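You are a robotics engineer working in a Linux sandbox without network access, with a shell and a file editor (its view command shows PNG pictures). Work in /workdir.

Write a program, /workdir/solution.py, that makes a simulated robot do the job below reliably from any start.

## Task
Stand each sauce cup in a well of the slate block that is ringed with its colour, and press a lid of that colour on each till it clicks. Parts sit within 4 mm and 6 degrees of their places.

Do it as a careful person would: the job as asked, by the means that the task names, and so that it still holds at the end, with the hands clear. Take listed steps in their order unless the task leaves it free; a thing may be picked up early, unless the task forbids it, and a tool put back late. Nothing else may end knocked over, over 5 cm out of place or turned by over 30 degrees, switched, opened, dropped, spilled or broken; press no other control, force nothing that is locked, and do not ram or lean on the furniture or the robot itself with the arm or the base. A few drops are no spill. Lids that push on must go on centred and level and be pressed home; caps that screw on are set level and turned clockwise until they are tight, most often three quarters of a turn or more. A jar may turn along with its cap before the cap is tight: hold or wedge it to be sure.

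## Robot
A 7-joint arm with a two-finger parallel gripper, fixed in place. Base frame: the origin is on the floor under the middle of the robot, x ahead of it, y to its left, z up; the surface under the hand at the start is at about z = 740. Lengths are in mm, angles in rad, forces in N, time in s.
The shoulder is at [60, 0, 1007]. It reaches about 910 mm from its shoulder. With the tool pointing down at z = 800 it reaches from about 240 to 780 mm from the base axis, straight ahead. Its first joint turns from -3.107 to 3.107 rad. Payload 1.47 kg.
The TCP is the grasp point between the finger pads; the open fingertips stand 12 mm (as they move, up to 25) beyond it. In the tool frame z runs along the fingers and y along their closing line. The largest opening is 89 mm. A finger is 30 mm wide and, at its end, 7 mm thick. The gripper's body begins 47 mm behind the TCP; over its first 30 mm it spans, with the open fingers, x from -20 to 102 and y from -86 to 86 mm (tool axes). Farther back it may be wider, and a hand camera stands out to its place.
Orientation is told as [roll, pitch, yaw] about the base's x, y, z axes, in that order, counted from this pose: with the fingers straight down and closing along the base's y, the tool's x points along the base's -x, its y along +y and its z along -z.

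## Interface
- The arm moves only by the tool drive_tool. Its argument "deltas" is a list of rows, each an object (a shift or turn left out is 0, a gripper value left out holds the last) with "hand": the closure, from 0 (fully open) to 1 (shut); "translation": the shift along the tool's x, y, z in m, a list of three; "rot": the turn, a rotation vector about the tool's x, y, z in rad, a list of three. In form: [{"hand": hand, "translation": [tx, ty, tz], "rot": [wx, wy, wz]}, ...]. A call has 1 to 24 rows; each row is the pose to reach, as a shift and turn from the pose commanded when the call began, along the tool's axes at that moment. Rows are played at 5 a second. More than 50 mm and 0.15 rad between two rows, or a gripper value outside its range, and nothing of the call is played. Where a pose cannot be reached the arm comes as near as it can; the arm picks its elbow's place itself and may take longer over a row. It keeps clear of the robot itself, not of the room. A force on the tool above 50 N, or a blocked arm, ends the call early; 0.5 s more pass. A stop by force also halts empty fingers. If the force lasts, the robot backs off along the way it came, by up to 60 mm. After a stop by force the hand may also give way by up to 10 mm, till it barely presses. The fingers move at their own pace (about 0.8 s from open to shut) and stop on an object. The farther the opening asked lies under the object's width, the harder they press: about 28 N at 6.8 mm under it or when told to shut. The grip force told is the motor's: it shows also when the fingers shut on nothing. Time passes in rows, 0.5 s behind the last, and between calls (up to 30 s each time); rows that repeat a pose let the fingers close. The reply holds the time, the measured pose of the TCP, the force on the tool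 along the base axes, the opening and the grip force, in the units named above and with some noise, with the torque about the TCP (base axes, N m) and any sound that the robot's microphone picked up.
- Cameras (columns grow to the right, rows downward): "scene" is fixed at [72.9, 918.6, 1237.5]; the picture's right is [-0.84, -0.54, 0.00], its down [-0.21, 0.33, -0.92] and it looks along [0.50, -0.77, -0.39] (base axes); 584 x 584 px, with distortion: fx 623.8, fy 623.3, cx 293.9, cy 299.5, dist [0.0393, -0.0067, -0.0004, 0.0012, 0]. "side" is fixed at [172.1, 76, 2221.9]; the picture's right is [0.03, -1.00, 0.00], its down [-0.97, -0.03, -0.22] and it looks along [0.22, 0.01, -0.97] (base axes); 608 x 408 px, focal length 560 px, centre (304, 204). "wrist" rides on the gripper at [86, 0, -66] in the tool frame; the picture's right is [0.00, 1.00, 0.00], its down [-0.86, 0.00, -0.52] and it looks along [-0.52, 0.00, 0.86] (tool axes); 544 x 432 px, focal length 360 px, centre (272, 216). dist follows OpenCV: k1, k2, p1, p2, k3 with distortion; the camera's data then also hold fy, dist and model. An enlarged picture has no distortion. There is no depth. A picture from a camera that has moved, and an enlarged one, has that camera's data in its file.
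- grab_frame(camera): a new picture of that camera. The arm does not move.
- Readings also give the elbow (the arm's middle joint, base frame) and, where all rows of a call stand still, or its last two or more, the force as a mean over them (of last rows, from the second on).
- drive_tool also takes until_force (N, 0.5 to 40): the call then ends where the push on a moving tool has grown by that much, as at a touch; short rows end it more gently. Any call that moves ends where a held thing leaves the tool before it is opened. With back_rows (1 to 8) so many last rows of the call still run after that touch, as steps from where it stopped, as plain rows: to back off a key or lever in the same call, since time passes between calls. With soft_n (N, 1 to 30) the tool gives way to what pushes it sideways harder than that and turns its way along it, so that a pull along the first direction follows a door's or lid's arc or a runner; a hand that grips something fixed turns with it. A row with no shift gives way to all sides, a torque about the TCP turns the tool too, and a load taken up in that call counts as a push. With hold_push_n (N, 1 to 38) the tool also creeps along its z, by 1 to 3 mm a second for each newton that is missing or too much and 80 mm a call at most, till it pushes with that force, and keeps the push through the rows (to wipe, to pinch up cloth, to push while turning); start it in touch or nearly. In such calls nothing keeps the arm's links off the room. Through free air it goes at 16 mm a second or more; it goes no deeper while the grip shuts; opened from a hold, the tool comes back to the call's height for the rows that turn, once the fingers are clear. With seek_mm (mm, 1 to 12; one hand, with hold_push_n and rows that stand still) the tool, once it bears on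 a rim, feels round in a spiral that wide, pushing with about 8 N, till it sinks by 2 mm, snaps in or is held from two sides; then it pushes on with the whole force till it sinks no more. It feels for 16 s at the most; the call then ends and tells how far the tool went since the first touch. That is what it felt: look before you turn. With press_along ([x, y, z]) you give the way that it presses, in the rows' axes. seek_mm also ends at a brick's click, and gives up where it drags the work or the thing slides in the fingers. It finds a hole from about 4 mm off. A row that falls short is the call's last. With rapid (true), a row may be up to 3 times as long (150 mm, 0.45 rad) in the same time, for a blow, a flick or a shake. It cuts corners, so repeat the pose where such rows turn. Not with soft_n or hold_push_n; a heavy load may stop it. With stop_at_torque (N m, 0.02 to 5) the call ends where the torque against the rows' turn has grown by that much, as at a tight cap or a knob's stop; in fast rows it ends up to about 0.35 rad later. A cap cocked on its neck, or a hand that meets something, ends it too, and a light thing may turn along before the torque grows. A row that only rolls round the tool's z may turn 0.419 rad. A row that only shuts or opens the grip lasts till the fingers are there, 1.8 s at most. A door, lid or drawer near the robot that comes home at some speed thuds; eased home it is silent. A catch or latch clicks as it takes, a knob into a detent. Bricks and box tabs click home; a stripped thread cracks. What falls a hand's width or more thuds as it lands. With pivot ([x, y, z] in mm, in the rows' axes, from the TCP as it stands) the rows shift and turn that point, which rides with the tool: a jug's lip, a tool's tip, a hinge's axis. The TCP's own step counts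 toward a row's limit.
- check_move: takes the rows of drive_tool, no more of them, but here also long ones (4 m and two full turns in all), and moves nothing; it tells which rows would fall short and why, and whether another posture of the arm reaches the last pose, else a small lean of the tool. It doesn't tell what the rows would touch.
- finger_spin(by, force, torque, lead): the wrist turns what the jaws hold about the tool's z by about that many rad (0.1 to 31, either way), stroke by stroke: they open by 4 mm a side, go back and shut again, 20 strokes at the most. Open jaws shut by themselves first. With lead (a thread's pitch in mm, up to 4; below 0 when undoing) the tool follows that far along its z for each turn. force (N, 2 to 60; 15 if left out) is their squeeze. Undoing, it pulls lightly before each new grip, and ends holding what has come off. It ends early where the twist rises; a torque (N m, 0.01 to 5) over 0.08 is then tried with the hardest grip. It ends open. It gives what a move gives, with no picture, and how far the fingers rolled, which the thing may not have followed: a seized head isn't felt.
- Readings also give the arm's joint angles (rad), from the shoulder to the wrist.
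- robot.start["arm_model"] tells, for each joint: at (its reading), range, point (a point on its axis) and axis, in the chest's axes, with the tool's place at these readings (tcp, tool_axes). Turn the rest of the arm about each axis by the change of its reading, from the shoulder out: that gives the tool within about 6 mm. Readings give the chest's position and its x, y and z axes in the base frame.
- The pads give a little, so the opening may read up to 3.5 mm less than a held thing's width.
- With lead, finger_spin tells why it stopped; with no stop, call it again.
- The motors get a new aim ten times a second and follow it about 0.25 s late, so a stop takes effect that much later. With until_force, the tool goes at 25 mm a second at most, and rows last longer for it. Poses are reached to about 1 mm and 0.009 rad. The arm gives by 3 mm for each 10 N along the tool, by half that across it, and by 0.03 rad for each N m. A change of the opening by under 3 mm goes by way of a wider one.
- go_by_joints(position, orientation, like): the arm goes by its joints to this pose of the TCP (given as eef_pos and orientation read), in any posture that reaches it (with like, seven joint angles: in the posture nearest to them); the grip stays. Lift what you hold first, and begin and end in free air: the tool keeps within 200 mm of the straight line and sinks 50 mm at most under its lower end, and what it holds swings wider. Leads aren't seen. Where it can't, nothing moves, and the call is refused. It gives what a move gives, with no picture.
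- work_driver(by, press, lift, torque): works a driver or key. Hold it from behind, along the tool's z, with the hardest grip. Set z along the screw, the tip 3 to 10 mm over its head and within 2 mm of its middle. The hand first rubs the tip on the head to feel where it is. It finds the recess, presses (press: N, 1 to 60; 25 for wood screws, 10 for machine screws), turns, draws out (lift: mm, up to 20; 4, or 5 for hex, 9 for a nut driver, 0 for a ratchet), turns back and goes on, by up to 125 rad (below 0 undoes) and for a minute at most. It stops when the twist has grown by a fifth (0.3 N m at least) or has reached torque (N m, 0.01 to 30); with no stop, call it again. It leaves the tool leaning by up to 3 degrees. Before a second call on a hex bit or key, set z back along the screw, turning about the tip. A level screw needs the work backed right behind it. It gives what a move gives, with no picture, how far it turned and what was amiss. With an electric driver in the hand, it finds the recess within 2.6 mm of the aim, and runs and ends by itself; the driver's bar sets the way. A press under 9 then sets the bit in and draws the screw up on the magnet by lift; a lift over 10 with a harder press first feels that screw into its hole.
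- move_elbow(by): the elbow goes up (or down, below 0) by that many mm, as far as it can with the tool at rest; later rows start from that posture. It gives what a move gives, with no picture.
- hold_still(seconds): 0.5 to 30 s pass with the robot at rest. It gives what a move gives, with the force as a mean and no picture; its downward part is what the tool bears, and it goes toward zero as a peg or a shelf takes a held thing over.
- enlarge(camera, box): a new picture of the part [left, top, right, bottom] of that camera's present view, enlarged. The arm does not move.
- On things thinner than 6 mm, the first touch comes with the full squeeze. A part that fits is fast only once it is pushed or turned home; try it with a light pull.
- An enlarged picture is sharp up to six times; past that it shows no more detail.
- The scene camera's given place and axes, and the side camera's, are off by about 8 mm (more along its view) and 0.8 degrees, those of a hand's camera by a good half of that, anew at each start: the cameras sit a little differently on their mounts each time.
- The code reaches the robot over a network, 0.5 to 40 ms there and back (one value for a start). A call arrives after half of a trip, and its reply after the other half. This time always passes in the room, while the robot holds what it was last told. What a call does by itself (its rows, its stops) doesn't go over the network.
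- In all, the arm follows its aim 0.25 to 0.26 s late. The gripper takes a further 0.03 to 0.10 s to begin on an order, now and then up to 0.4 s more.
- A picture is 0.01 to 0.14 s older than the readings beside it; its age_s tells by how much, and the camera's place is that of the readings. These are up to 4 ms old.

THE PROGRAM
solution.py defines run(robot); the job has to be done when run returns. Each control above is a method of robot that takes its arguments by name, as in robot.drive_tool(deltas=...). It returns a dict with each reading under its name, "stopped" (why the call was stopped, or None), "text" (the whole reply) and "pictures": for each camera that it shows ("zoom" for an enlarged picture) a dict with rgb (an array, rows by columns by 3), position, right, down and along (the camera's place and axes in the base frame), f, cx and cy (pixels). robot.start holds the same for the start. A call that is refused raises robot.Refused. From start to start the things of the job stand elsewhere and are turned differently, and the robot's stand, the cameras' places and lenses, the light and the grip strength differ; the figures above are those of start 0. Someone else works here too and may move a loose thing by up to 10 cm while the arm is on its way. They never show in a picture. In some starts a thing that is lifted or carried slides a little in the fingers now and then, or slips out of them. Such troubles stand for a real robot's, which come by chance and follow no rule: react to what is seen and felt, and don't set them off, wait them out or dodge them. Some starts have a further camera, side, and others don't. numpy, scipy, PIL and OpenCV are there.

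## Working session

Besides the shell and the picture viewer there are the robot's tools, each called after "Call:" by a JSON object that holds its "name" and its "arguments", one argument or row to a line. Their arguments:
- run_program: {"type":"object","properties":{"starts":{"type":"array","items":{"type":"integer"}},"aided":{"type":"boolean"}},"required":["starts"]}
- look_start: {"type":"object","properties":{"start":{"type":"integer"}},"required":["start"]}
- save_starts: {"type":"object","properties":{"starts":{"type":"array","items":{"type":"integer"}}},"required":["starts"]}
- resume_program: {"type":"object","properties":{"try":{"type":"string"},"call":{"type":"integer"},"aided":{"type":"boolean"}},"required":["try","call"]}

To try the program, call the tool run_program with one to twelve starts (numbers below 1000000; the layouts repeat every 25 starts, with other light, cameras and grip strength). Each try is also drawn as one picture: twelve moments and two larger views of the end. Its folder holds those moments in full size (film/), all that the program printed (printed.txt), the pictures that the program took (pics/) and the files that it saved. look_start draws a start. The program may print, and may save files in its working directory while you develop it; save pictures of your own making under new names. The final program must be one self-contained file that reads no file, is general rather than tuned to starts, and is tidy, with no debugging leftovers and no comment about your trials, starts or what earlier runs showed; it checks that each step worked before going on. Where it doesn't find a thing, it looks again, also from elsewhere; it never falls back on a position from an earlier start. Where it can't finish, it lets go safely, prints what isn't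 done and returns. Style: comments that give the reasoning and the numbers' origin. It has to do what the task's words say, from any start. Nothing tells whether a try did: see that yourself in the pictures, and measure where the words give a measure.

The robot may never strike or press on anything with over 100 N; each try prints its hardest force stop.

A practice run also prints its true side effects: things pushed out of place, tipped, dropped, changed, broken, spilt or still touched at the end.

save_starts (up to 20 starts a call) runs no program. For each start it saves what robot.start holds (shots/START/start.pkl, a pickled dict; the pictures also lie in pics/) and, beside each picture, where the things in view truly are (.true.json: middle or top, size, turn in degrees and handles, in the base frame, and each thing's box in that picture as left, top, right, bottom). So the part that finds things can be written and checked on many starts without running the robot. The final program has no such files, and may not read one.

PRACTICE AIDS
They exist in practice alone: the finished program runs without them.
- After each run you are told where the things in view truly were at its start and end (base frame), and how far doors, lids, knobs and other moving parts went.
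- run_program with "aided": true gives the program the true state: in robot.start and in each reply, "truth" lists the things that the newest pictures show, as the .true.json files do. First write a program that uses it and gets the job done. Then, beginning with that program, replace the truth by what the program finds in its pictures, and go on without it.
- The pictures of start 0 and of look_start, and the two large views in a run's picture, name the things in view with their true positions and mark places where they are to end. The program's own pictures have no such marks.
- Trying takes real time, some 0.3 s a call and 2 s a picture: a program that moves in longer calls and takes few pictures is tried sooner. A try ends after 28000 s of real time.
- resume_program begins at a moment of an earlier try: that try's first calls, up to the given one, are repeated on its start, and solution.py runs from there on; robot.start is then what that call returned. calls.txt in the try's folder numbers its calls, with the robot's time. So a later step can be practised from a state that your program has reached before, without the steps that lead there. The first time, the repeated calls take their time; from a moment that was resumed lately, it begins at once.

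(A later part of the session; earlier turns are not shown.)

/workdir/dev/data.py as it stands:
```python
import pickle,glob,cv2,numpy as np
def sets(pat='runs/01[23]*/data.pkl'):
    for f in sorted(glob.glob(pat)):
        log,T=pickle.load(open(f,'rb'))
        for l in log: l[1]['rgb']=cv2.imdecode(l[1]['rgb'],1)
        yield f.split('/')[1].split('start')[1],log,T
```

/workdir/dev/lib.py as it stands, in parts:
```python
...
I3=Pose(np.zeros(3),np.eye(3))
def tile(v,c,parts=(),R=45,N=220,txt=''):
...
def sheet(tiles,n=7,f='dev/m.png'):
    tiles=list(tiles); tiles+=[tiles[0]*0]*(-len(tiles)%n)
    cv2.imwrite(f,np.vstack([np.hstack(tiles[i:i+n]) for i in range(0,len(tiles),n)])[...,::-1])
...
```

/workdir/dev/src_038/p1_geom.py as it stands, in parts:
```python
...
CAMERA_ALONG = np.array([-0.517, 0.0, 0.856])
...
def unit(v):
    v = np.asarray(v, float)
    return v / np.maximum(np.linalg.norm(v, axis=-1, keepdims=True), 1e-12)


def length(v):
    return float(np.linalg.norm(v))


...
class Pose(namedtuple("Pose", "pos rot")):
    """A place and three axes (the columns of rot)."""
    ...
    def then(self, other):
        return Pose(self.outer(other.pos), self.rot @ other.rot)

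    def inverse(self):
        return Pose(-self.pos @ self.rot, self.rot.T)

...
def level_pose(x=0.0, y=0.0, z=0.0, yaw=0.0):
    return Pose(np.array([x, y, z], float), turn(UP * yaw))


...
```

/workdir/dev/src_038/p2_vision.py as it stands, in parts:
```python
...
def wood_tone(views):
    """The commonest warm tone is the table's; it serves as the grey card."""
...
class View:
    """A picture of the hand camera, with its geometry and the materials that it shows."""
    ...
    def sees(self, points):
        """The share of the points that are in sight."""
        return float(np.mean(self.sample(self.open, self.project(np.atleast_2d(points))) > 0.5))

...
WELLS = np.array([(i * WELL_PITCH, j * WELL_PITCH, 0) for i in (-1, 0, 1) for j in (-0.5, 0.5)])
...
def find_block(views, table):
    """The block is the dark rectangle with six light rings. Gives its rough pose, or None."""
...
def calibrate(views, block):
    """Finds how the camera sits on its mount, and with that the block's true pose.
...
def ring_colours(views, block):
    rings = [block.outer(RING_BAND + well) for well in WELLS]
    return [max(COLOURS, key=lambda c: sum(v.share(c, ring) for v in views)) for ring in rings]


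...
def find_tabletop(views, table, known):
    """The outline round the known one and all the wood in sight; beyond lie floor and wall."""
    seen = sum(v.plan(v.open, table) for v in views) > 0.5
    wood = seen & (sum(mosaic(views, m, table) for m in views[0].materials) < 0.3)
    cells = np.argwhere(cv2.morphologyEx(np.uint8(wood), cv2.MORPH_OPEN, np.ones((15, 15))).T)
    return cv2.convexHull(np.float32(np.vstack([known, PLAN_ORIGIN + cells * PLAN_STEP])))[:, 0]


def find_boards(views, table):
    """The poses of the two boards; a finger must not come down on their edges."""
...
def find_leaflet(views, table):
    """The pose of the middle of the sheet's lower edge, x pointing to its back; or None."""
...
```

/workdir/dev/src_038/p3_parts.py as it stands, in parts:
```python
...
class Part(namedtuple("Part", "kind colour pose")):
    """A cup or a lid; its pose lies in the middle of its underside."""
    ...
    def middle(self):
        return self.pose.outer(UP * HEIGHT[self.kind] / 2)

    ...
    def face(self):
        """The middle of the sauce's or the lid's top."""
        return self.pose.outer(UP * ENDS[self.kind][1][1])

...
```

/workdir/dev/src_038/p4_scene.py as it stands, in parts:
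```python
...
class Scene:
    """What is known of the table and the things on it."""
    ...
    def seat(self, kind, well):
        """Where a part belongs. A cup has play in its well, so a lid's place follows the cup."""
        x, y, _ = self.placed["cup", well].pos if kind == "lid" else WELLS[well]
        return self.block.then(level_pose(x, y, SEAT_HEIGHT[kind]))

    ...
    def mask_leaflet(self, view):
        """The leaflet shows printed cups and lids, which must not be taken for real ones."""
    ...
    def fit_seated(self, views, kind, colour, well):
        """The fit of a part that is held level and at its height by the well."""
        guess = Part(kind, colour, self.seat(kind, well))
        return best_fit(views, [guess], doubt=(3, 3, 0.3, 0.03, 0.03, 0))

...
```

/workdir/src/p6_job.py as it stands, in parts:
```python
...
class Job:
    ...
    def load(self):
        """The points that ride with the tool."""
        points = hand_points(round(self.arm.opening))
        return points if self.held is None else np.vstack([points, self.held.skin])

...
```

Call:
{"name": "run_program", "arguments": {
  "starts": [424,425,426,427,428,429,430,431,432,433,434,435]
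}}

```text
start 424: the program ran to its end; ended at 500 s after 460 calls; force stops 0; side effects: none; picture: runs/038_start424/film.png
truly, at the start (base frame, mm): slate sauce block middle [608.0, -43.0, 754.0], turned -88.0 degrees; tartar sauce cup middle [751.0, 294.0, 762.0], turned 126.0 degrees; hot sauce cup middle [517.0, 309.0, 766.0], turned 70.0 degrees; tartar sauce cup middle [680.0, 172.0, 766.0], turned -174.0 degrees; mustard sauce cup middle [424.0, 102.0, 758.0], turned -113.0 degrees; tartar sauce cup middle [709.0, 409.0, 758.0], turned -41.0 degrees; hot sauce cup middle [596.0, 126.0, 766.0], turned -94.0 degrees; cream cup lid middle [427.0, -309.0, 745.0], turned 135.0 degrees; red cup lid middle [485.0, -422.0, 749.0], turned -111.0 degrees; cream cup lid middle [567.0, -431.0, 749.0], turned -100.0 degrees; yellow cup lid middle [426.0, -130.0, 745.0], turned -87.0 degrees; cream cup lid middle [740.0, -415.0, 749.0], turned -151.0 degrees; red cup lid middle [610.0, -356.0, 753.0], turned -90.0 degrees; blue lid board middle [610.0, -310.0, 744.0], turned -90.0 degrees
truly, at the end (base frame, mm): slate sauce block middle [608.0, -43.0, 754.0], turned -88.0 degrees; tartar sauce cup middle [566.0, -45.0, 770.0], turned 125.0 degrees; hot sauce cup middle [651.0, -42.0, 770.0], turned 70.0 degrees; tartar sauce cup middle [653.0, -123.0, 770.0], turned -174.0 degrees; mustard sauce cup middle [567.0, 37.0, 770.0], turned -113.0 degrees; tartar sauce cup middle [647.0, 39.0, 770.0], turned -57.0 degrees; hot sauce cup middle [572.0, -126.0, 770.0], turned -91.0 degrees; cream cup lid middle [647.0, 39.0, 787.0], turned 135.0 degrees; red cup lid middle [572.0, -126.0, 787.0], turned -111.0 degrees; cream cup lid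 middle [653.0, -123.0, 787.0], turned -100.0 degrees; yellow cup lid middle [567.0, 37.0, 787.0], turned -87.0 degrees; cream cup lid middle [566.0, -45.0, 787.0], turned -152.0 degrees; red cup lid middle [651.0, -42.0, 787.0], turned -90.0 degrees; sauce cup leaflet middle [854.0, 10.0, 873.0], turned -88.0 degrees; brown cup board middle [610.0, 220.0, 744.0], turned -90.0 degrees; blue lid board middle [610.0, -310.0, 744.0], turned -90.0 degrees
All cups stand in their wells, and all lids have clicked on.

start 425: the program ran to its end; ended at 490 s after 441 calls; force stops 0; side effects: none; picture: runs/038_start425/film.png
truly, at the start (base frame, mm): slate sauce block middle [523.0, 78.0, 754.0], turned 172.0 degrees; tartar sauce cup middle [715.0, 344.0, 766.0], turned -42.0 degrees; hot sauce cup middle [534.0, 480.0, 763.0], turned 153.0 degrees; tartar sauce cup middle [419.0, 376.0, 758.0], turned -35.0 degrees; mustard sauce cup middle [620.0, 485.0, 762.0], turned 96.0 degrees; tartar sauce cup middle [706.0, 483.0, 763.0], turned 56.0 degrees; hot sauce cup middle [494.0, 246.0, 758.0], turned -118.0 degrees; cream cup lid middle [577.0, -261.0, 753.0], turned -77.0 degrees; red cup lid middle [384.0, -158.0, 745.0], turned 58.0 degrees; cream cup lid middle [709.0, -15.0, 745.0], turned 176.0 degrees; yellow cup lid middle [500.0, -69.0, 751.0], turned 4.0 degrees; cream cup lid middle [627.0, -124.0, 753.0], turned 149.0 degrees; red cup lid middle [692.0, -334.0, 745.0], turned 7.0 degrees; blue lid board middle [610.0, -160.0, 744.0], turned -90.0 degrees
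truly, at the end (base frame, mm): slate sauce block middle [523.0, 78.0, 754.0], turned 172.0 degrees; tartar sauce cup middle [438.0, 47.0, 770.0], turned -42.0 degrees; hot sauce cup middle [448.0, 129.0, 770.0], turned 151.0 degrees; tartar sauce cup middle [601.0, 28.0, 770.0], turned -33.0 degrees; mustard sauce cup middle [611.0, 107.0, 770.0], turned 96.0 degrees; tartar sauce cup middle [529.0, 118.0, 770.0], turned 58.0 degrees; hot sauce cup middle [517.0, 37.0, 770.0], turned -117.0 degrees; cream cup lid middle [601.0, 28.0, 787.0], turned -73.0 degrees; red cup lid middle [448.0, 129.0, 787.0], turned 58.0 degrees; cream cup lid middle [438.0, 47.0, 787.0], turned 176.0 degrees; yellow cup lid middle [611.0, 107.0, 787.0], turned 4.0 degrees; cream cup lid middle [529.0, 118.0, 787.0], turned 150.0 degrees; red cup lid middle [517.0, 37.0, 787.0], turned 7.0 degrees; sauce cup leaflet middle [865.0, 105.0, 873.0], turned -91.0 degrees; brown cup board middle [616.0, 370.0, 744.0], turned -89.0 degrees; blue lid board middle [610.0, -160.0, 744.0], turned -90.0 degrees
Setback: the cream cup is no longer where it was.
All cups stand in their wells, and all lids have clicked on.

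start 426: the program ran to its end; ended at 1195 s after 1020 calls; force stops 0; side effects: none; picture: runs/038_start426/film.png
truly, at the start (base frame, mm): slate sauce block middle [592.0, -25.0, 754.0], turned -88.0 degrees; tartar sauce cup middle [712.0, 345.0, 758.0], turned -76.0 degrees; hot sauce cup middle [495.0, 318.0, 766.0], turned -35.0 degrees; tartar sauce cup middle [418.0, 75.0, 758.0], turned -112.0 degrees; mustard sauce cup middle [498.0, 234.0, 766.0], turned 55.0 degrees; tartar sauce cup middle [614.0, 355.0, 761.0], turned -35.0 degrees; hot sauce cup middle [675.0, 244.0, 766.0], turned -29.0 degrees; cream cup lid middle [698.0, -320.0, 753.0], turned 130.0 degrees; red cup lid middle [643.0, -415.0, 752.0], turned -157.0 degrees; cream cup lid middle [697.0, -227.0, 753.0], turned 120.0 degrees; yellow cup lid middle [569.0, -305.0, 753.0], turned 107.0 degrees; cream cup lid middle [420.0, -155.0, 745.0], turned 58.0 degrees; red cup lid middle [490.0, -425.0, 749.0], turned -27.0 degrees; brown cup board middle [610.0, 220.0, 744.0], turned -90.0 degrees
truly, at the end (base frame, mm): slate sauce block middle [592.0, -25.0, 754.0], turned -88.0 degrees; tartar sauce cup middle [550.0, -26.0, 770.0], turned -75.0 degrees; hot sauce cup middle [634.0, -22.0, 770.0], turned -43.0 degrees; tartar sauce cup middle [635.0, -106.0, 770.0], turned -117.0 degrees; mustard sauce cup middle [551.0, 58.0, 770.0], turned 56.0 degrees; tartar sauce cup middle [632.0, 60.0, 770.0], turned -76.0 degrees; hot sauce cup middle [405.0, -139.0, 758.0], turned -9.0 degrees; cream cup lid middle [550.0, -26.0, 787.0], turned 130.0 degrees; red cup lid middle [634.0, -22.0, 787.0], turned -157.0 degrees; cream cup lid middle [632.0, 60.0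, 787.0], turned 119.0 degrees; yellow cup lid middle [551.0, 58.0, 787.0], turned 107.0 degrees; cream cup lid middle [635.0, -106.0, 787.0], turned 55.0 degrees; red cup lid middle [405.0, -139.0, 775.0], turned -1.0 degrees; sauce cup leaflet middle [857.0, -30.0, 873.0], turned -90.0 degrees; brown cup board middle [610.0, 220.0, 744.0], turned -90.0 degrees; blue lid board middle [614.0, -311.0, 744.0], turned -88.0 degrees
Setback: the cream cup is no longer where it was.
Setback: the red cup is not in the fingers.
Setback: the red lid does not click.
Setback: the red lid does not click.
Setback: the red lid does not click.
Setback: the red lid does not click.
Setback: the red lid does not click.
Setback: the red lid does not click.
Setback: the red lid does not click.
Setback: the red lid does not click.
Setback: the red lid does not click.
Not in place: a red cup, a red lid.

start 427: the program ran to its end; ended at 634 s after 562 calls; force stops 0; side effects: none; picture: runs/038_start427/film.png
truly, at the start (base frame, mm): slate sauce block middle [605.0, 55.0, 754.0], turned -90.0 degrees; tartar sauce cup middle [561.0, 330.0, 766.0], turned 58.0 degrees; hot sauce cup middle [453.0, 126.0, 758.0], turned -72.0 degrees; tartar sauce cup middle [458.0, 23.0, 758.0], turned 83.0 degrees; mustard sauce cup middle [800.0, 444.0, 758.0], turned 124.0 degrees; tartar sauce cup middle [389.0, 221.0, 758.0], turned -176.0 degrees; hot sauce cup middle [588.0, 469.0, 758.0], turned -155.0 degrees; cream cup lid middle [407.0, -264.0, 745.0], turned 42.0 degrees; red cup lid middle [425.0, -162.0, 745.0], turned 83.0 degrees; cream cup lid middle [723.0, -251.0, 753.0], turned 83.0 degrees; yellow cup lid middle [469.0, -63.0, 745.0], turned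 93.0 degrees; cream cup lid middle [628.0, -209.0, 753.0], turned -68.0 degrees; red cup lid middle [747.0, -374.0, 745.0], turned 158.0 degrees; blue lid board middle [610.0, -210.0, 744.0], turned -90.0 degrees
truly, at the end (base frame, mm): slate sauce block middle [605.0, 55.0, 754.0], turned -90.0 degrees; tartar sauce cup middle [647.0, -27.0, 770.0], turned 58.0 degrees; hot sauce cup middle [648.0, 56.0, 770.0], turned -72.0 degrees; tartar sauce cup middle [646.0, 138.0, 770.0], turned 83.0 degrees; mustard sauce cup middle [787.0, 515.0, 758.0], turned 125.0 degrees; tartar sauce cup middle [564.0, 55.0, 770.0], turned -177.0 degrees; hot sauce cup middle [566.0, -26.0, 770.0], turned -154.0 degrees; cream cup lid middle [647.0, -27.0, 787.0], turned 41.0 degrees; red cup lid middle [648.0, 56.0, 787.0], turned 84.0 degrees; cream cup lid middle [564.0, 55.0, 787.0], turned 83.0 degrees; yellow cup lid middle [469.0, -63.0, 745.0], turned 93.0 degrees; cream cup lid middle [646.0, 138.0, 787.0], turned -67.0 degrees; red cup lid middle [566.0, -26.0, 787.0], turned 158.0 degrees; sauce cup leaflet middle [865.0, 55.0, 873.0], turned -90.0 degrees; blue lid board middle [610.0, -210.0, 744.0], turned -90.0 degrees; brown cup board middle [616.0, 336.0, 744.0], turned -95.0 degrees
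Setback: the yellow cup is no longer where it was.
Setback: the fingers cannot get at the yellow cup.
Setback: the fingers cannot get at the yellow cup.
Setback: the fingers cannot get at the yellow cup.
Setback: the fingers cannot get at the yellow cup.
Setback: the fingers cannot get at the yellow cup.
Setback: the fingers cannot get at the yellow cup.
Setback: the fingers cannot get at the yellow cup.
Setback: the fingers cannot get at the yellow cup.
Setback: the fingers cannot get at the yellow cup.
Setback: the fingers cannot get at the yellow cup.
Setback: the fingers cannot get at the yellow cup.
Setback: the fingers cannot get at the yellow cup.
Setback: the fingers cannot get at the yellow cup.
Setback: the fingers cannot get at the yellow cup.
Setback: the fingers cannot get at the yellow cup.
Not in place: a yellow cup, a yellow lid.

start 428: the program ran to its end; ended at 491 s after 442 calls; force stops 0; side effects: none; picture: runs/038_start428/film.png
truly, at the start (base frame, mm): slate sauce block middle [605.0, 55.0, 754.0], turned -90.0 degrees; tartar sauce cup middle [475.0, 275.0, 763.0], turned -81.0 degrees; hot sauce cup middle [533.0, 477.0, 758.0], turned 115.0 degrees; tartar sauce cup middle [600.0, 290.0, 766.0], turned -38.0 degrees; mustard sauce cup middle [509.0, 348.0, 766.0], turned -78.0 degrees; tartar sauce cup middle [704.0, 260.0, 766.0], turned 29.0 degrees; hot sauce cup middle [435.0, 189.0, 758.0], turned -92.0 degrees; cream cup lid middle [708.0, -163.0, 753.0], turned 49.0 degrees; red cup lid middle [547.0, -272.0, 753.0], turned 75.0 degrees; cream cup lid middle [475.0, -365.0, 745.0], turned 100.0 degrees; yellow cup lid middle [489.0, -179.0, 753.0], turned -83.0 degrees; cream cup lid middle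 [425.0, -55.0, 745.0], turned 118.0 degrees; red cup lid middle [873.0, -248.0, 745.0], turned -159.0 degrees; blue lid board middle [610.0, -210.0, 744.0], turned -90.0 degrees
truly, at the end (base frame, mm): slate sauce block middle [605.0, 55.0, 754.0], turned -90.0 degrees; tartar sauce cup middle [647.0, -26.0, 770.0], turned -81.0 degrees; hot sauce cup middle [648.0, 56.0, 770.0], turned 115.0 degrees; tartar sauce cup middle [646.0, 138.0, 770.0], turned -38.0 degrees; mustard sauce cup middle [565.0, 136.0, 770.0], turned -78.0 degrees; tartar sauce cup middle [565.0, 56.0, 770.0], turned 29.0 degrees; hot sauce cup middle [564.0, -27.0, 770.0], turned -93.0 degrees; cream cup lid middle [646.0, 138.0, 787.0], turned 49.0 degrees; red cup lid middle [648.0, 56.0, 787.0], turned 75.0 degrees; cream cup lid middle [565.0, 56.0, 787.0], turned 100.0 degrees; yellow cup lid middle [565.0, 136.0, 787.0], turned -83.0 degrees; cream cup lid middle [647.0, -26.0, 787.0], turned 118.0 degrees; red cup lid middle [564.0, -27.0, 787.0], turned -160.0 degrees; sauce cup leaflet middle [865.0, 55.0, 873.0], turned -90.0 degrees; brown cup board middle [610.0, 320.0, 744.0], turned -90.0 degrees; blue lid board middle [610.0, -210.0, 744.0], turned -90.0 degrees
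All cups stand in their wells, and all lids have clicked on.

start 429: the program ran to its end; ended at 450 s after 414 calls; force stops 0; side effects: none; picture: runs/038_start429/film.png
truly, at the start (base frame, mm): slate sauce block middle [604.0, 86.0, 754.0], turned -87.0 degrees; tartar sauce cup middle [722.0, 442.0, 766.0], turned 99.0 degrees; hot sauce cup middle [577.0, 298.0, 766.0], turned -171.0 degrees; tartar sauce cup middle [677.0, 320.0, 766.0], turned -74.0 degrees; mustard sauce cup middle [367.0, 386.0, 758.0], turned 119.0 degrees; tartar sauce cup middle [556.0, 527.0, 758.0], turned -173.0 degrees; hot sauce cup middle [426.0, 256.0, 758.0], turned -122.0 degrees; cream cup lid middle [508.0, -200.0, 753.0], turned 114.0 degrees; red cup lid middle [692.0, -346.0, 745.0], turned -179.0 degrees; cream cup lid middle [429.0, -308.0, 745.0], turned 65.0 degrees; yellow cup lid middle [551.0, -107.0, 753.0], turned 24.0 degrees; cream cup lid middle [758.0, -227.0, 749.0], turned -90.0 degrees; red cup lid middle [380.0, -82.0, 745.0], turned 134.0 degrees; blue lid board middle [610.0, -160.0, 744.0], turned -90.0 degrees
truly, at the end (base frame, mm): slate sauce block middle [604.0, 86.0, 754.0], turned -87.0 degrees; tartar sauce cup middle [562.0, 83.0, 770.0], turned 104.0 degrees; hot sauce cup middle [568.0, 4.0, 770.0], turned -172.0 degrees; tartar sauce cup middle [649.0, 6.0, 770.0], turned -73.0 degrees; mustard sauce cup middle [560.0, 166.0, 770.0], turned 120.0 degrees; tartar sauce cup middle [641.0, 171.0, 770.0], turned -173.0 degrees; hot sauce cup middle [645.0, 89.0, 770.0], turned -122.0 degrees; cream cup lid middle [641.0, 171.0, 787.0], turned 114.0 degrees; red cup lid middle [568.0, 4.0, 787.0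], turned -179.0 degrees; cream cup lid middle [649.0, 6.0, 787.0], turned 65.0 degrees; yellow cup lid middle [560.0, 166.0, 787.0], turned 24.0 degrees; cream cup lid middle [562.0, 83.0, 787.0], turned -91.0 degrees; red cup lid middle [645.0, 89.0, 787.0], turned 133.0 degrees; sauce cup leaflet middle [866.0, 102.0, 873.0], turned -92.0 degrees; brown cup board middle [610.0, 370.0, 744.0], turned -90.0 degrees; blue lid board middle [610.0, -160.0, 744.0], turned -90.0 degrees
All cups stand in their wells, and all lids have clicked on.

start 430: the program ran to its end; ended at 522 s after 455 calls; force stops 0; side effects: none; picture: runs/038_start430/film.png
truly, at the start (base frame, mm): slate sauce block middle [605.0, 5.0, 754.0], turned -90.0 degrees; tartar sauce cup middle [693.0, 206.0, 766.0], turned -105.0 degrees; hot sauce cup middle [625.0, 394.0, 758.0], turned 67.0 degrees; tartar sauce cup middle [505.0, 175.0, 766.0], turned 156.0 degrees; mustard sauce cup middle [705.0, 443.0, 758.0], turned 169.0 degrees; tartar sauce cup middle [545.0, 442.0, 758.0], turned 14.0 degrees; hot sauce cup middle [369.0, 243.0, 758.0], turned 149.0 degrees; cream cup lid middle [478.0, -294.0, 751.0], turned 101.0 degrees; red cup lid middle [490.0, -381.0, 749.0], turned -121.0 degrees; cream cup lid middle [608.0, -376.0, 750.0], turned 28.0 degrees; yellow cup lid middle [495.0, -177.0, 752.0], turned -100.0 degrees; cream cup lid middle [419.0, 37.0, 745.0], turned 139.0 degrees; red cup lid middle [711.0, -227.0, 753.0], turned -120.0 degrees; brown cup board middle [610.0, 270.0, 744.0], turned -90.0 degrees; sauce cup leaflet middle [865.0, 5.0, 873.0], turned -90.0 degrees; blue lid board middle [610.0, -260.0, 744.0], turned -90.0 degrees
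truly, at the end (base frame, mm): slate sauce block middle [605.0, 5.0, 754.0], turned -90.0 degrees; tartar sauce cup middle [565.0, 5.0, 770.0], turned -105.0 degrees; hot sauce cup middle [648.0, 5.0, 770.0], turned 70.0 degrees; tartar sauce cup middle [646.0, -76.0, 770.0], turned 154.0 degrees; mustard sauce cup middle [566.0, 85.0, 770.0], turned 173.0 degrees; tartar sauce cup middle [648.0, 89.0, 770.0], turned 14.0 degrees; hot sauce cup middle [565.0, -78.0, 770.0], turned 149.0 degrees; cream cup lid middle [648.0, 89.0, 787.0], turned 98.0 degrees; red cup lid middle [565.0, -78.0, 787.0], turned -122.0 degrees; cream cup lid middle [565.0, 5.0, 787.0], turned 28.0 degrees; yellow cup lid middle [566.0, 85.0, 787.0], turned -100.0 degrees; cream cup lid middle [646.0, -76.0, 787.0], turned 140.0 degrees; red cup lid middle [648.0, 5.0, 787.0], turned -118.0 degrees; sauce cup leaflet middle [865.0, 5.0, 873.0], turned -90.0 degrees; brown cup board middle [610.0, 270.0, 744.0], turned -90.0 degrees; blue lid board middle [610.0, -260.0, 744.0], turned -90.0 degrees
Setback: the cream lid is no longer where it was.
All cups stand in their wells, and all lids have clicked on.

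start 431: the program ran to its end; ended at 551 s after 475 calls; force stops 0; side effects: none; picture: runs/038_start431/film.png
truly, at the start (base frame, mm): slate sauce block middle [655.0, 5.0, 754.0], turned -90.0 degrees; tartar sauce cup middle [738.0, 369.0, 766.0], turned 72.0 degrees; hot sauce cup middle [651.0, 348.0, 766.0], turned -24.0 degrees; tartar sauce cup middle [525.0, 200.0, 763.0], turned -173.0 degrees; mustard sauce cup middle [802.0, 271.0, 762.0], turned -21.0 degrees; tartar sauce cup middle [514.0, -29.0, 758.0], turned 142.0 degrees; hot sauce cup middle [631.0, 206.0, 766.0], turned -47.0 degrees; cream cup lid middle [660.0, -267.0, 753.0], turned 172.0 degrees; red cup lid middle [488.0, -216.0, 745.0], turned 1.0 degrees; cream cup lid middle [733.0, -169.0, 753.0], turned -80.0 degrees; yellow cup lid middle [541.0, -342.0, 751.0], turned 61.0 degrees; cream cup lid middle [875.0, -267.0, 745.0], turned 108.0 degrees; red cup lid middle [641.0, -429.0, 745.0], turned -54.0 degrees; blue lid board middle [660.0, -260.0, 744.0], turned -90.0 degrees
truly, at the end (base frame, mm): slate sauce block middle [655.0, 5.0, 754.0], turned -90.0 degrees; tartar sauce cup middle [616.0, 6.0, 770.0], turned 71.0 degrees; hot sauce cup middle [698.0, 5.0, 770.0], turned -25.0 degrees; tartar sauce cup middle [697.0, -76.0, 770.0], turned -165.0 degrees; mustard sauce cup middle [615.0, 87.0, 770.0], turned -21.0 degrees; tartar sauce cup middle [697.0, 87.0, 770.0], turned 141.0 degrees; hot sauce cup middle [615.0, -77.0, 770.0], turned -46.0 degrees; cream cup lid middle [616.0, 6.0, 787.0], turned 171.0 degrees; red cup lid middle [698.0, 5.0, 787.0], turned 1.0 degrees; cream cup lid middle [697.0, 87.0, 787.0], turned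 -80.0 degrees; yellow cup lid middle [615.0, 87.0, 787.0], turned 60.0 degrees; cream cup lid middle [697.0, -76.0, 787.0], turned 108.0 degrees; red cup lid middle [615.0, -77.0, 787.0], turned -54.0 degrees; sauce cup leaflet middle [914.0, 4.0, 873.0], turned -90.0 degrees; brown cup board middle [660.0, 270.0, 744.0], turned -90.0 degrees; blue lid board middle [660.0, -260.0, 744.0], turned -90.0 degrees
Setback: the cream cup is no longer where it was.
All cups stand in their wells, and all lids have clicked on.

start 432: the program ran to its end; ended at 468 s after 417 calls; force stops 0; side effects: none; picture: runs/038_start432/film.png
truly, at the start (base frame, mm): slate sauce block middle [416.0, 122.0, 754.0], turned 18.0 degrees; tartar sauce cup middle [337.0, 360.0, 758.0], turned -93.0 degrees; hot sauce cup middle [634.0, 485.0, 762.0], turned 157.0 degrees; tartar sauce cup middle [710.0, 197.0, 758.0], turned -74.0 degrees; mustard sauce cup middle [544.0, 294.0, 766.0], turned -160.0 degrees; tartar sauce cup middle [722.0, 461.0, 766.0], turned -52.0 degrees; hot sauce cup middle [513.0, 481.0, 763.0], turned 67.0 degrees; cream cup lid middle [705.0, -282.0, 749.0], turned 10.0 degrees; red cup lid middle [673.0, 84.0, 745.0], turned 148.0 degrees; cream cup lid middle [737.0, -202.0, 752.0], turned 169.0 degrees; yellow cup lid middle [504.0, -90.0, 753.0], turned -67.0 degrees; cream cup lid middle [638.0, -115.0, 753.0], turned -148.0 degrees; red cup lid middle [521.0, -269.0, 751.0], turned 5.0 degrees; blue lid board middle [610.0, -160.0, 744.0], turned -90.0 degrees
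truly, at the end (base frame, mm): slate sauce block middle [416.0, 122.0, 754.0], turned 18.0 degrees; tartar sauce cup middle [428.0, 85.0, 770.0], turned -92.0 degrees; hot sauce cup middle [405.0, 162.0, 770.0], turned 157.0 degrees; tartar sauce cup middle [327.0, 136.0, 770.0], turned -73.0 degrees; mustard sauce cup middle [353.0, 59.0, 770.0], turned -159.0 degrees; tartar sauce cup middle [480.0, 188.0, 770.0], turned -52.0 degrees; hot sauce cup middle [507.0, 110.0, 770.0], turned 69.0 degrees; cream cup lid middle [428.0, 85.0, 787.0], turned 9.0 degrees; red cup lid middle [405.0, 162.0, 787.0], turned 148.0 degrees; cream cup lid middle [480.0, 188.0, 787.0], turned 169.0 degrees; yellow cup lid middle [353.0, 59.0, 787.0], turned -65.0 degrees; cream cup lid middle [327.0, 136.0, 787.0], turned -147.0 degrees; red cup lid middle [507.0, 110.0, 787.0], turned 6.0 degrees; brown cup board middle [610.0, 370.0, 744.0], turned -90.0 degrees; blue lid board middle [610.0, -160.0, 744.0], turned -90.0 degrees; sauce cup leaflet middle [865.0, 105.0, 873.0], turned -90.0 degrees
All cups stand in their wells, and all lids have clicked on.

start 433: the program ran to its end; ended at 512 s after 442 calls; force stops 0; side effects: none; picture: runs/038_start433/film.png
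truly, at the start (base frame, mm): slate sauce block middle [656.0, 66.0, 754.0], turned -83.0 degrees; tartar sauce cup middle [672.0, 465.0, 762.0], turned -112.0 degrees; hot sauce cup middle [426.0, 310.0, 758.0], turned -65.0 degrees; tartar sauce cup middle [530.0, 436.0, 762.0], turned 115.0 degrees; mustard sauce cup middle [630.0, 369.0, 766.0], turned 163.0 degrees; tartar sauce cup middle [813.0, 419.0, 762.0], turned -44.0 degrees; hot sauce cup middle [459.0, 176.0, 758.0], turned -14.0 degrees; cream cup lid middle [475.0, -275.0, 745.0], turned -40.0 degrees; red cup lid middle [865.0, -209.0, 745.0], turned 59.0 degrees; cream cup lid middle [691.0, -249.0, 753.0], turned 161.0 degrees; yellow cup lid middle [730.0, -124.0, 753.0], turned -13.0 degrees; cream cup lid middle [480.0, -144.0, 745.0], turned -107.0 degrees; red cup lid middle [622.0, -339.0, 749.0], turned 176.0 degrees
truly, at the end (base frame, mm): slate sauce block middle [656.0, 66.0, 754.0], turned -83.0 degrees; tartar sauce cup middle [686.0, 152.0, 770.0], turned -110.0 degrees; hot sauce cup middle [627.0, -20.0, 770.0], turned -65.0 degrees; tartar sauce cup middle [707.0, -11.0, 770.0], turned 117.0 degrees; mustard sauce cup middle [607.0, 142.0, 770.0], turned 162.0 degrees; tartar sauce cup middle [617.0, 61.0, 770.0], turned -43.0 degrees; hot sauce cup middle [699.0, 71.0, 770.0], turned -14.0 degrees; cream cup lid middle [707.0, -11.0, 787.0], turned -41.0 degrees; red cup lid middle [699.0, 71.0, 787.0], turned 58.0 degrees; cream cup lid middle [617.0, 61.0, 787.0], turned 161.0 degrees; yellow cup lid middle [607.0, 142.0, 787.0], turned -14.0 degrees; cream cup lid middle [686.0, 152.0, 787.0], turned -107.0 degrees; red cup lid middle [627.0, -20.0, 787.0], turned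 176.0 degrees; sauce cup leaflet middle [915.0, 73.0, 873.0], turned -91.0 degrees; brown cup board middle [661.0, 348.0, 744.0], turned -97.0 degrees; blue lid board middle [644.0, -215.0, 744.0], turned -91.0 degrees
All cups stand in their wells, and all lids have clicked on.

start 434: the program ran to its end; ended at 459 s after 417 calls; force stops 0; side effects: none; picture: runs/038_start434/film.png
truly, at the start (base frame, mm): slate sauce block middle [535.0, 11.0, 754.0], turned 161.0 degrees; tartar sauce cup middle [495.0, 228.0, 766.0], turned -98.0 degrees; hot sauce cup middle [722.0, 440.0, 758.0], turned -104.0 degrees; tartar sauce cup middle [617.0, 246.0, 766.0], turned 55.0 degrees; mustard sauce cup middle [707.0, 212.0, 766.0], turned 125.0 degrees; tartar sauce cup middle [399.0, 253.0, 758.0], turned 41.0 degrees; hot sauce cup middle [536.0, 372.0, 766.0], turned 82.0 degrees; cream cup lid middle [504.0, -308.0, 753.0], turned 163.0 degrees; red cup lid middle [487.0, -394.0, 745.0], turned 166.0 degrees; cream cup lid middle [695.0, -339.0, 753.0], turned -62.0 degrees; yellow cup lid middle [811.0, -285.0, 745.0], turned -103.0 degrees; cream cup lid middle [702.0, -176.0, 753.0], turned 119.0 degrees; red cup lid middle [602.0, -258.0, 753.0], turned -175.0 degrees; blue lid board middle [610.0, -260.0, 744.0], turned -90.0 degrees
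truly, at the end (base frame, mm): slate sauce block middle [535.0, 11.0, 754.0], turned 161.0 degrees; tartar sauce cup middle [601.0, -55.0, 770.0], turned -98.0 degrees; hot sauce cup middle [472.0, 77.0, 770.0], turned -103.0 degrees; tartar sauce cup middle [446.0, 0.0, 770.0], turned 56.0 degrees; mustard sauce cup middle [627.0, 22.0, 770.0], turned 125.0 degrees; tartar sauce cup middle [549.0, 50.0, 770.0], turned 41.0 degrees; hot sauce cup middle [523.0, -27.0, 770.0], turned 83.0 degrees; cream cup lid middle [549.0, 50.0, 787.0], turned 163.0 degrees; red cup lid middle [523.0, -27.0, 787.0], turned 166.0 degrees; cream cup lid middle [601.0, -55.0, 787.0], turned -62.0 degrees; yellow cup lid middle [627.0, 22.0, 787.0], turned -103.0 degrees; cream cup lid middle [446.0, 0.0, 787.0], turned 119.0 degrees; red cup lid middle [472.0, 77.0, 787.0], turned -175.0 degrees; sauce cup leaflet middle [865.0, 10.0, 873.0], turned -91.0 degrees; brown cup board middle [612.0, 280.0, 744.0], turned -89.0 degrees; blue lid board middle [610.0, -260.0, 744.0], turned -90.0 degrees
All cups stand in their wells, and all lids have clicked on.

start 435: the program ran to its end; ended at 515 s after 444 calls; force stops 0; side effects: none; picture: runs/038_start435/film.png
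truly, at the start (base frame, mm): slate sauce block middle [503.0, -30.0, 754.0], turned 156.0 degrees; tartar sauce cup middle [852.0, 348.0, 758.0], turned -31.0 degrees; hot sauce cup middle [673.0, 310.0, 766.0], turned 104.0 degrees; tartar sauce cup middle [721.0, 12.0, 758.0], turned 101.0 degrees; mustard sauce cup middle [712.0, 194.0, 766.0], turned 16.0 degrees; tartar sauce cup middle [403.0, 195.0, 758.0], turned -24.0 degrees; hot sauce cup middle [638.0, 139.0, 766.0], turned 80.0 degrees; cream cup lid middle [465.0, -443.0, 745.0], turned -17.0 degrees; red cup lid middle [588.0, -222.0, 753.0], turned -65.0 degrees; cream cup lid middle [734.0, -482.0, 745.0], turned -81.0 degrees; yellow cup lid middle [499.0, -273.0, 753.0], turned 176.0 degrees; cream cup lid middle [439.0, -352.0, 745.0], turned -75.0 degrees; red cup lid middle [666.0, -346.0, 753.0], turned 122.0 degrees; blue lid board middle [610.0, -310.0, 744.0], turned -90.0 degrees
truly, at the end (base frame, mm): slate sauce block middle [503.0, -30.0, 754.0], turned 156.0 degrees; tartar sauce cup middle [521.0, 7.0, 770.0], turned -31.0 degrees; hot sauce cup middle [446.0, 41.0, 770.0], turned 104.0 degrees; tartar sauce cup middle [412.0, -34.0, 770.0], turned 101.0 degrees; mustard sauce cup middle [596.0, -28.0, 770.0], turned 35.0 degrees; tartar sauce cup middle [563.0, -100.0, 770.0], turned -25.0 degrees; hot sauce cup middle [488.0, -69.0, 770.0], turned 80.0 degrees; cream cup lid middle [412.0, -34.0, 787.0], turned -18.0 degrees; red cup lid middle [446.0, 41.0, 787.0], turned -65.0 degrees; cream cup lid middle [563.0, -100.0, 787.0], turned -81.0 degrees; yellow cup lid middle [596.0, -28.0, 787.0], turned 176.0 degrees; cream cup lid middle [521.0, 7.0, 787.0], turned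 -75.0 degrees; red cup lid middle [488.0, -69.0, 787.0], turned 122.0 degrees; brown cup board middle [610.0, 220.0, 744.0], turned -90.0 degrees; sauce cup leaflet middle [866.0, -47.0, 873.0], turned -91.0 degrees; blue lid board middle [610.0, -310.0, 744.0], turned -90.0 degrees
All cups stand in their wells, and all lids have clicked on.
```

```bash
cd /workdir; ls runs/038_start426 runs/038_start426/pics | head -20; head -5 runs/038_start426/calls.txt | cut -c1-300; grep -n -i -E "snap|heard|click|thud" runs/038_start426/calls.txt | cut -c1-200 | head -20
```

```text
runs/038_start426:
calls.txt
film
film.png
pics
printed.txt
solution.py

runs/038_start426/pics:
000_scene.json
000_scene.png
000_side.json
000_side.png
000_wrist.json
000_wrist.png
006_wrist.json
006_wrist.png
010_wrist.json
010_wrist.png
015_wrist.json
1 3.5 s go_by_joints
2 3.5 s check_move
3 5.3 s drive_tool
4 6.3 s hold_still
5 6.3 s grab_frame
```

View /workdir/runs/038_start426/film.png

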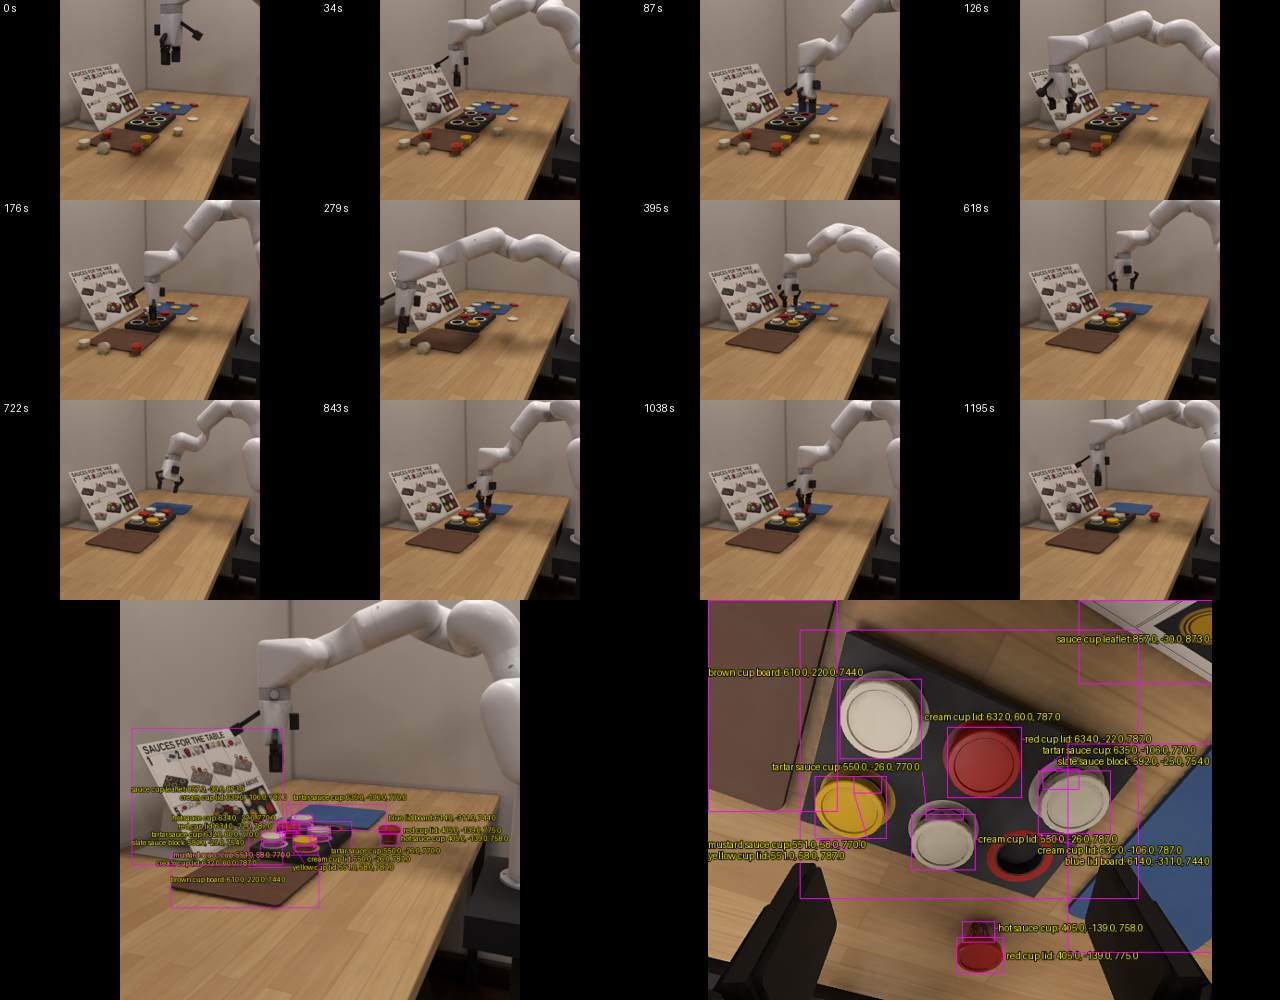

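```bash
cd /workdir; cat dev/lib.py; cat runs/038_start426/pics/006_wrist.json | head -c 600; echo; awk '$2>540 && $2<760' runs/038_start426/calls.txt | awk '{printf "%s:%s:%s ", $1,int($2),substr($4,1,2)}'; echo; ls runs/038_start426/pics | grep wrist.png | tr -d '_wrist.png' | tr '\n' ' '
```

```text
import glob,sys,time
sys.path.insert(0,'/workdir/dev')
from data import *
for f in sorted(glob.glob('/workdir/src/p[1-9]*.py')): exec(compile(open(f).read(),f,'exec'))
np.set_printoptions(suppress=True,precision=2,linewidth=200)
I3=Pose(np.zeros(3),np.eye(3))
def tile(v,c,parts=(),R=45,N=220,txt=''):
    c=np.array(c,float); px=v.project(c); r=R*v.focal/v.pose.inner(c)[2]
    M=np.array([[2*r/N,0,px[0]-r],[0,2*r/N,px[1]-r]])
    src=(v.rgb*(0.6+0.4*v.open[...,None])).astype(np.uint8)
    im=cv2.warpAffine(src,M,(N,N),flags=cv2.INTER_CUBIC|cv2.WARP_INVERSE_MAP)
    for p,col in zip(parts,((0,255,0),(0,255,255),(255,0,255))):
        for q in (v.project(p.pose.outer(part_outline(p.kind,True,p.pose,v)[0]))-px+r)*N/2/r:
            if 0<=q[0]<N-1 and 0<=q[1]<N-1: im[int(round(q[1])),int(round(q[0]))]=col
    cv2.putText(im,txt,(2,12),0,.4,(0,255,255))
    return im
def sheet(tiles,n=7,f='dev/m.png'):
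    tiles=list(tiles); tiles+=[tiles[0]*0]*(-len(tiles)%n)
    cv2.imwrite(f,np.vstack([np.hstack(tiles[i:i+n]) for i in range(0,len(tiles),n)])[...,::-1])
class Run:
    def __init__(s,name):
        s.dir=glob.glob(f'/workdir/runs/{name}')[0]
        s.V,s.wood,e,b,L=pickle.load(open(s.dir+'/views.pkl','rb'))
        s.e=Pose(*e); s.block=b and Pose(*b); s.scene=Scene(); s.scene.leaflet=L and Pose(*L); s.scene.block=s.block
    def __getitem__(s,i):
        n,p,t,o=s.V[i]; p=dict(p); p['rgb']=cv2.imdecode(p['rgb'],1)
        v=View(p,Pose(*t),o,s.e,s.wood); s.scene.mask_leaflet(v); v.call=n; return v
{"position": [437.3, 340.9, 1238.4], "right": [0.6687, -0.7436, 0.0045], "down": [-0.729, -0.6567, -0.1932], "along": [0.1467, 0.1259, -0.9811], "f": 359.9, "cx": 272.0, "cy": 216.0, "age_s": 0.044}
474:542:dr 475:543:ho 476:543:gr 477:543:ch 478:546:dr 479:547:ho 480:547:gr 481:548:ch 482:551:dr 483:551:dr 484:552:ho 485:552:gr 486:555:dr 487:557:dr 488:558:ho 489:558:gr 490:560:dr 491:561:dr 492:561:ch 493:564:dr 494:565:ho 495:565:gr 496:566:dr 497:568:dr 498:569:dr 499:587:dr 500:587:dr 501:587:ch 502:589:dr 503:590:ho 504:590:gr 505:591:dr 506:592:dr 507:593:dr 508:601:dr 509:602:dr 510:603:dr 511:603:ch 512:604:dr 513:605:ho 514:605:gr 515:605:ch 516:607:dr 517:608:ho 518:608:gr 519:608:ch 520:610:dr 521:611:ho 522:611:gr 523:611:ch 524:612:dr 525:613:ho 526:613:gr 527:613:ch 528:614:dr 529:615:ho 530:615:gr 531:616:ch 532:618:dr 533:619:ho 534:619:gr 535:623:ch 536:625:dr 537:626:dr 538:627:ho 539:627:gr 540:628:dr 541:630:dr 542:631:ho 543:631:gr 544:632:dr 545:633:dr 546:633:ch 547:634:dr 548:635:ho 549:635:gr 550:636:dr 551:637:dr 552:640:dr 553:642:dr 554:644:dr 555:645:dr 556:646:ho 557:646:gr 558:646:ch 559:647:dr 560:648:dr 561:649:dr 562:650:dr 563:654:dr 564:657:dr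 565:658:dr 566:658:ch 567:660:dr 568:661:go 569:661:ch 570:663:dr 571:664:ho 572:664:gr 573:664:ch 574:665:dr 575:666:ho 576:666:gr 577:670:ch 578:672:dr 579:673:dr 580:674:ho 581:674:gr 582:675:dr 583:676:dr 584:677:ho 585:677:gr 586:679:dr 587:680:dr 588:680:ch 589:681:dr 590:682:ho 591:682:gr 592:683:dr 593:684:dr 594:685:dr 595:703:dr 596:705:dr 597:706:dr 598:707:dr 599:708:dr 600:709:ho 601:709:gr 602:710:dr 603:710:ch 604:712:dr 605:712:go 606:712:ch 607:714:dr 608:715:ho 609:715:gr 610:715:ch 611:717:dr 612:718:ho 613:718:gr 614:721:ch 615:723:dr 616:724:dr 617:725:ho 618:725:gr 619:726:dr 620:727:dr 621:728:ho 622:728:gr 623:730:dr 624:731:dr 625:731:ch 626:732:dr 627:733:ho 628:733:gr 629:734:dr 630:735:dr 631:737:dr 632:754:dr 633:757:dr 634:757:dr 635:759:dr 
000 006 010 015 019 024 028 033 037 042 047 051 056 065 070 075 083 088 096 1002 1006 1010 1014 1018 101 1022 1026 1030 1034 1038 1043 1047 1051 1055 1059 1064 1068 1072 1076 107 1080 111 119 127 132 136 142 147 154 162 166 171 176 181 187 195 200 204 209 214 227 231 239 243 249 253 260 268 272 276 282 286 292 300 304 308 314 318 334 338 344 348 354 362 366 370 374 378 383 388 394 403 408 413 417 423 433 437 442 446 453 463 467 472 477 483 492 496 502 506 512 521 526 531 535 541 551 561 565 569 573 577 582 587 591 597 605 621 625 630 634 640 651 659 663 669 673 679 690 705 709 714 718 724 733 748 752 757 761 767 776 791 795 800 804 810 821 829 833 838 842 849 858 875 879 885 889 895 903 918 922 927 931 938 946 958 962 966 970 974 978 983 987 
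```

```bash
cd /workdir/dev; cat >> lib.py <<'E'
import json
class Bare:
    """a run of the final build: views from pics/, keyed by call number"""
    def __init__(s,name):
        s.dir=glob.glob(f'/workdir/runs/{name}')[0]
        fs=sorted(glob.glob(s.dir+'/pics/*_wrist.png'),key=lambda f:int(f.split('/')[-1].split('_')[0]))[1:]
        calls=[int(l.split()[0]) for l in open(s.dir+'/calls.txt') if 'grab_frame' in l]
        s.F=dict(zip(calls,fs)); s.calls=calls; s.e=I3; s.wood=None; s.scene=sc=Scene()
        V=[s[c] for c in calls[:12]]; s.wood=wood_tone(V[:8])
        for v in V: v.wood=s.wood
        sc.block=find_block(V[:8],740.); s.e,(sc.block,score)=calibrate(V,sc.block); sc.table=sc.block.pos[2]
        sc.rings=ring_colours(V[8:],sc.block); sc.leaflet=find_leaflet(V[:8],sc.table)
        for v in V: sc.mask_leaflet(v)
        sc.tabletop=find_tabletop(V[:8],sc.table,sc.tabletop); sc.boards=find_boards(V[:8],sc.table); s.first=V[:8]
    def __getitem__(s,c,opening=89):
        f=s.F[c]; p=json.load(open(f[:-3]+'json')); p['rgb']=cv2.imread(f)[...,::-1].copy()
        R=Rotation.from_matrix(np.c_[p['right'],p['down'],p['along']]).as_matrix()
        a=unit(CAMERA_ALONG); cam=Pose(np.array([86.6,0,-66.85]),np.c_[[0,1,0],np.cross(a,[0,1,0]),a])
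        v=View(p,Pose(np.array(p['position']),R).then(cam.inverse()),opening,s.e,s.wood); s.scene.mask_leaflet(v); v.n=c; return v
E
cat > /tmp/a.py <<'E'
from lib import *
r=Bare('038_start426'); sc=r.scene; print(sc.block.pos,sc.rings,r.e.pos)
for w in range(6): sc.placed['cup',w]=level_pose(*WELLS[w][:2],12)
T=[]
for ids in ([514,518],[522,526],[530,534]):
    V=[r[i] for i in ids]
    for w in range(6):
        p,s=sc.fit_seated(V,'lid',sc.rings[w],w); print(ids,w,p,p.middle.round(1),round(np.degrees(p.tilt),1),round(s,2),[round(v.sees(p.skin),2) for v in V])
        if length(p.middle[:2]-[555,-107])<10: T+=[tile(v,p.middle,[],txt=str(v.n)) for v in V]
sheet(T,6,'/workdir/dev/m.png')
E
PYTHONPATH=. python3 /tmp/a.py
```

```text
Traceback (most recent call last):
  File "/tmp/a.py", line 1, in <module>
    from lib import *
  File "/workdir/dev/lib.py", line 3, in <module>
    from data import *
  File "/workdir/dev/data.py", line 1, in <module>
    import pickle,glob,cv2,numpy as np
ModuleNotFoundError: No module named 'cv2'
```

View /workdir/dev/m.png

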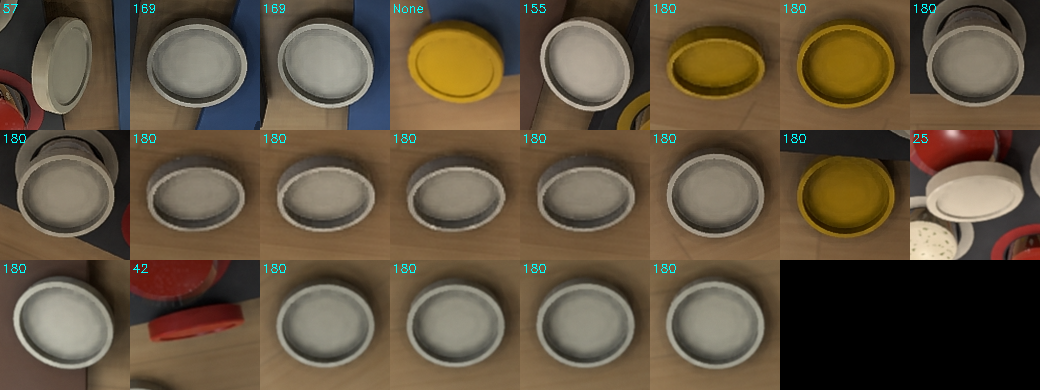

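```bash
cd /workdir/dev; cp /tmp/a.py a.py; python3 a.py
```

```text
[592.17 -24.85 740.5 ] ['cream', 'red', 'red', 'cream', 'cream', 'yellow'] [-0.49  2.03 -1.47]
[514, 518] 0 cream lid [ 635.1 -106.1  787.4] 0.4 0.75 [1.0, 1.0]
[514, 518] 1 red lid [ 551.3 -109.   787.3] 0.6 0.78 [1.0, 1.0]
[514, 518] 2 red lid [634.2 -22.3 787.7] 1.6 0.77 [1.0, 1.0]
[514, 518] 3 cream lid [550.3 -25.8 787.4] 0.6 0.73 [1.0, 1.0]
[514, 518] 4 cream lid [632.6  60.  787.5] 0.4 0.75 [1.0, 1.0]
[514, 518] 5 yellow lid [550.8  58.1 787.4] 0.4 0.77 [1.0, 1.0]
[522, 526] 0 cream lid [ 635.1 -105.9  787.5] 0.3 0.81 [1.0, 0.98]
[522, 526] 1 red lid [ 551.4 -108.9  787.5] 0.5 0.79 [1.0, 1.0]
[522, 526] 2 red lid [634.4 -22.2 787.7] 0.7 0.84 [1.0, 0.6]
[522, 526] 3 cream lid [550.3 -25.7 787.6] 0.4 0.77 [1.0, 1.0]
[522, 526] 4 cream lid [630.3  55.9 787.2] 0.2 0.04 [0.08, 0.0]
[522, 526] 5 yellow lid [550.6  58.8 787.3] 0.4 0.73 [0.71, 0.0]
[530, 534] 0 cream lid [ 635.1 -105.9  787.4] 0.4 0.83 [1.0, 1.0]
[530, 534] 1 red lid [ 551.3 -108.9  787.3] 0.6 0.81 [1.0, 1.0]
[530, 534] 2 red lid [634.3 -22.  787.3] 0.3 0.83 [0.62, 1.0]
[530, 534] 3 cream lid [550.2 -25.6 787.3] 0.2 0.77 [1.0, 1.0]
[530, 534] 4 cream lid [632.7  60.4 787.3] 0.0 0.76 [0.1, 0.5]
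[530, 534] 5 yellow lid [550.3  58.7 787.2] 0.3 0.63 [0.35, 0.06]
```

```bash
cd /workdir/dev; cat > a.py <<'E'
from lib import *
r=Bare('038_start426'); sc=r.scene; seat=sc.seat('cup',1); print(seat.pos)
sc.placed['cup',1]=level_pose(*WELLS[1][:2],12)
T=[]
for c in r.calls:
    if not 150<c<520: continue
    v=r[c]
    if v.sees(Part('cup','red',seat).skin)>.5 and length(v.pose.pos-seat.pos)<330:
        p,s=sc.fit_seated([v],'cup','red',1)
        if s>.4: print(c,p.face.round(1),round(s,2),end='; ')
    if c in (480,489,495,504,514): T.append(cv2.resize(v.rgb.astype(np.uint8),(408,324)))
sheet(T,3,'/workdir/dev/m.png')
E
python3 a.py
```

```text
[ 553.31 -107.88  752.5 ]
235 [ 555.2 -106.1  781.8] 0.49; 316 [ 548.  -112.9  782. ] 0.44; 367 [ 554.6 -107.1  781.9] 0.58; 439 [ 554.9 -106.8  781.7] 0.79; 467 [ 554.7 -107.   781.9] 0.62; 495 [ 554.9 -106.2  781.9] 0.49; 504 [ 550.8 -107.8  781.9] 0.49; 514 [ 552.2 -107.6  781.9] 0.41; 
```

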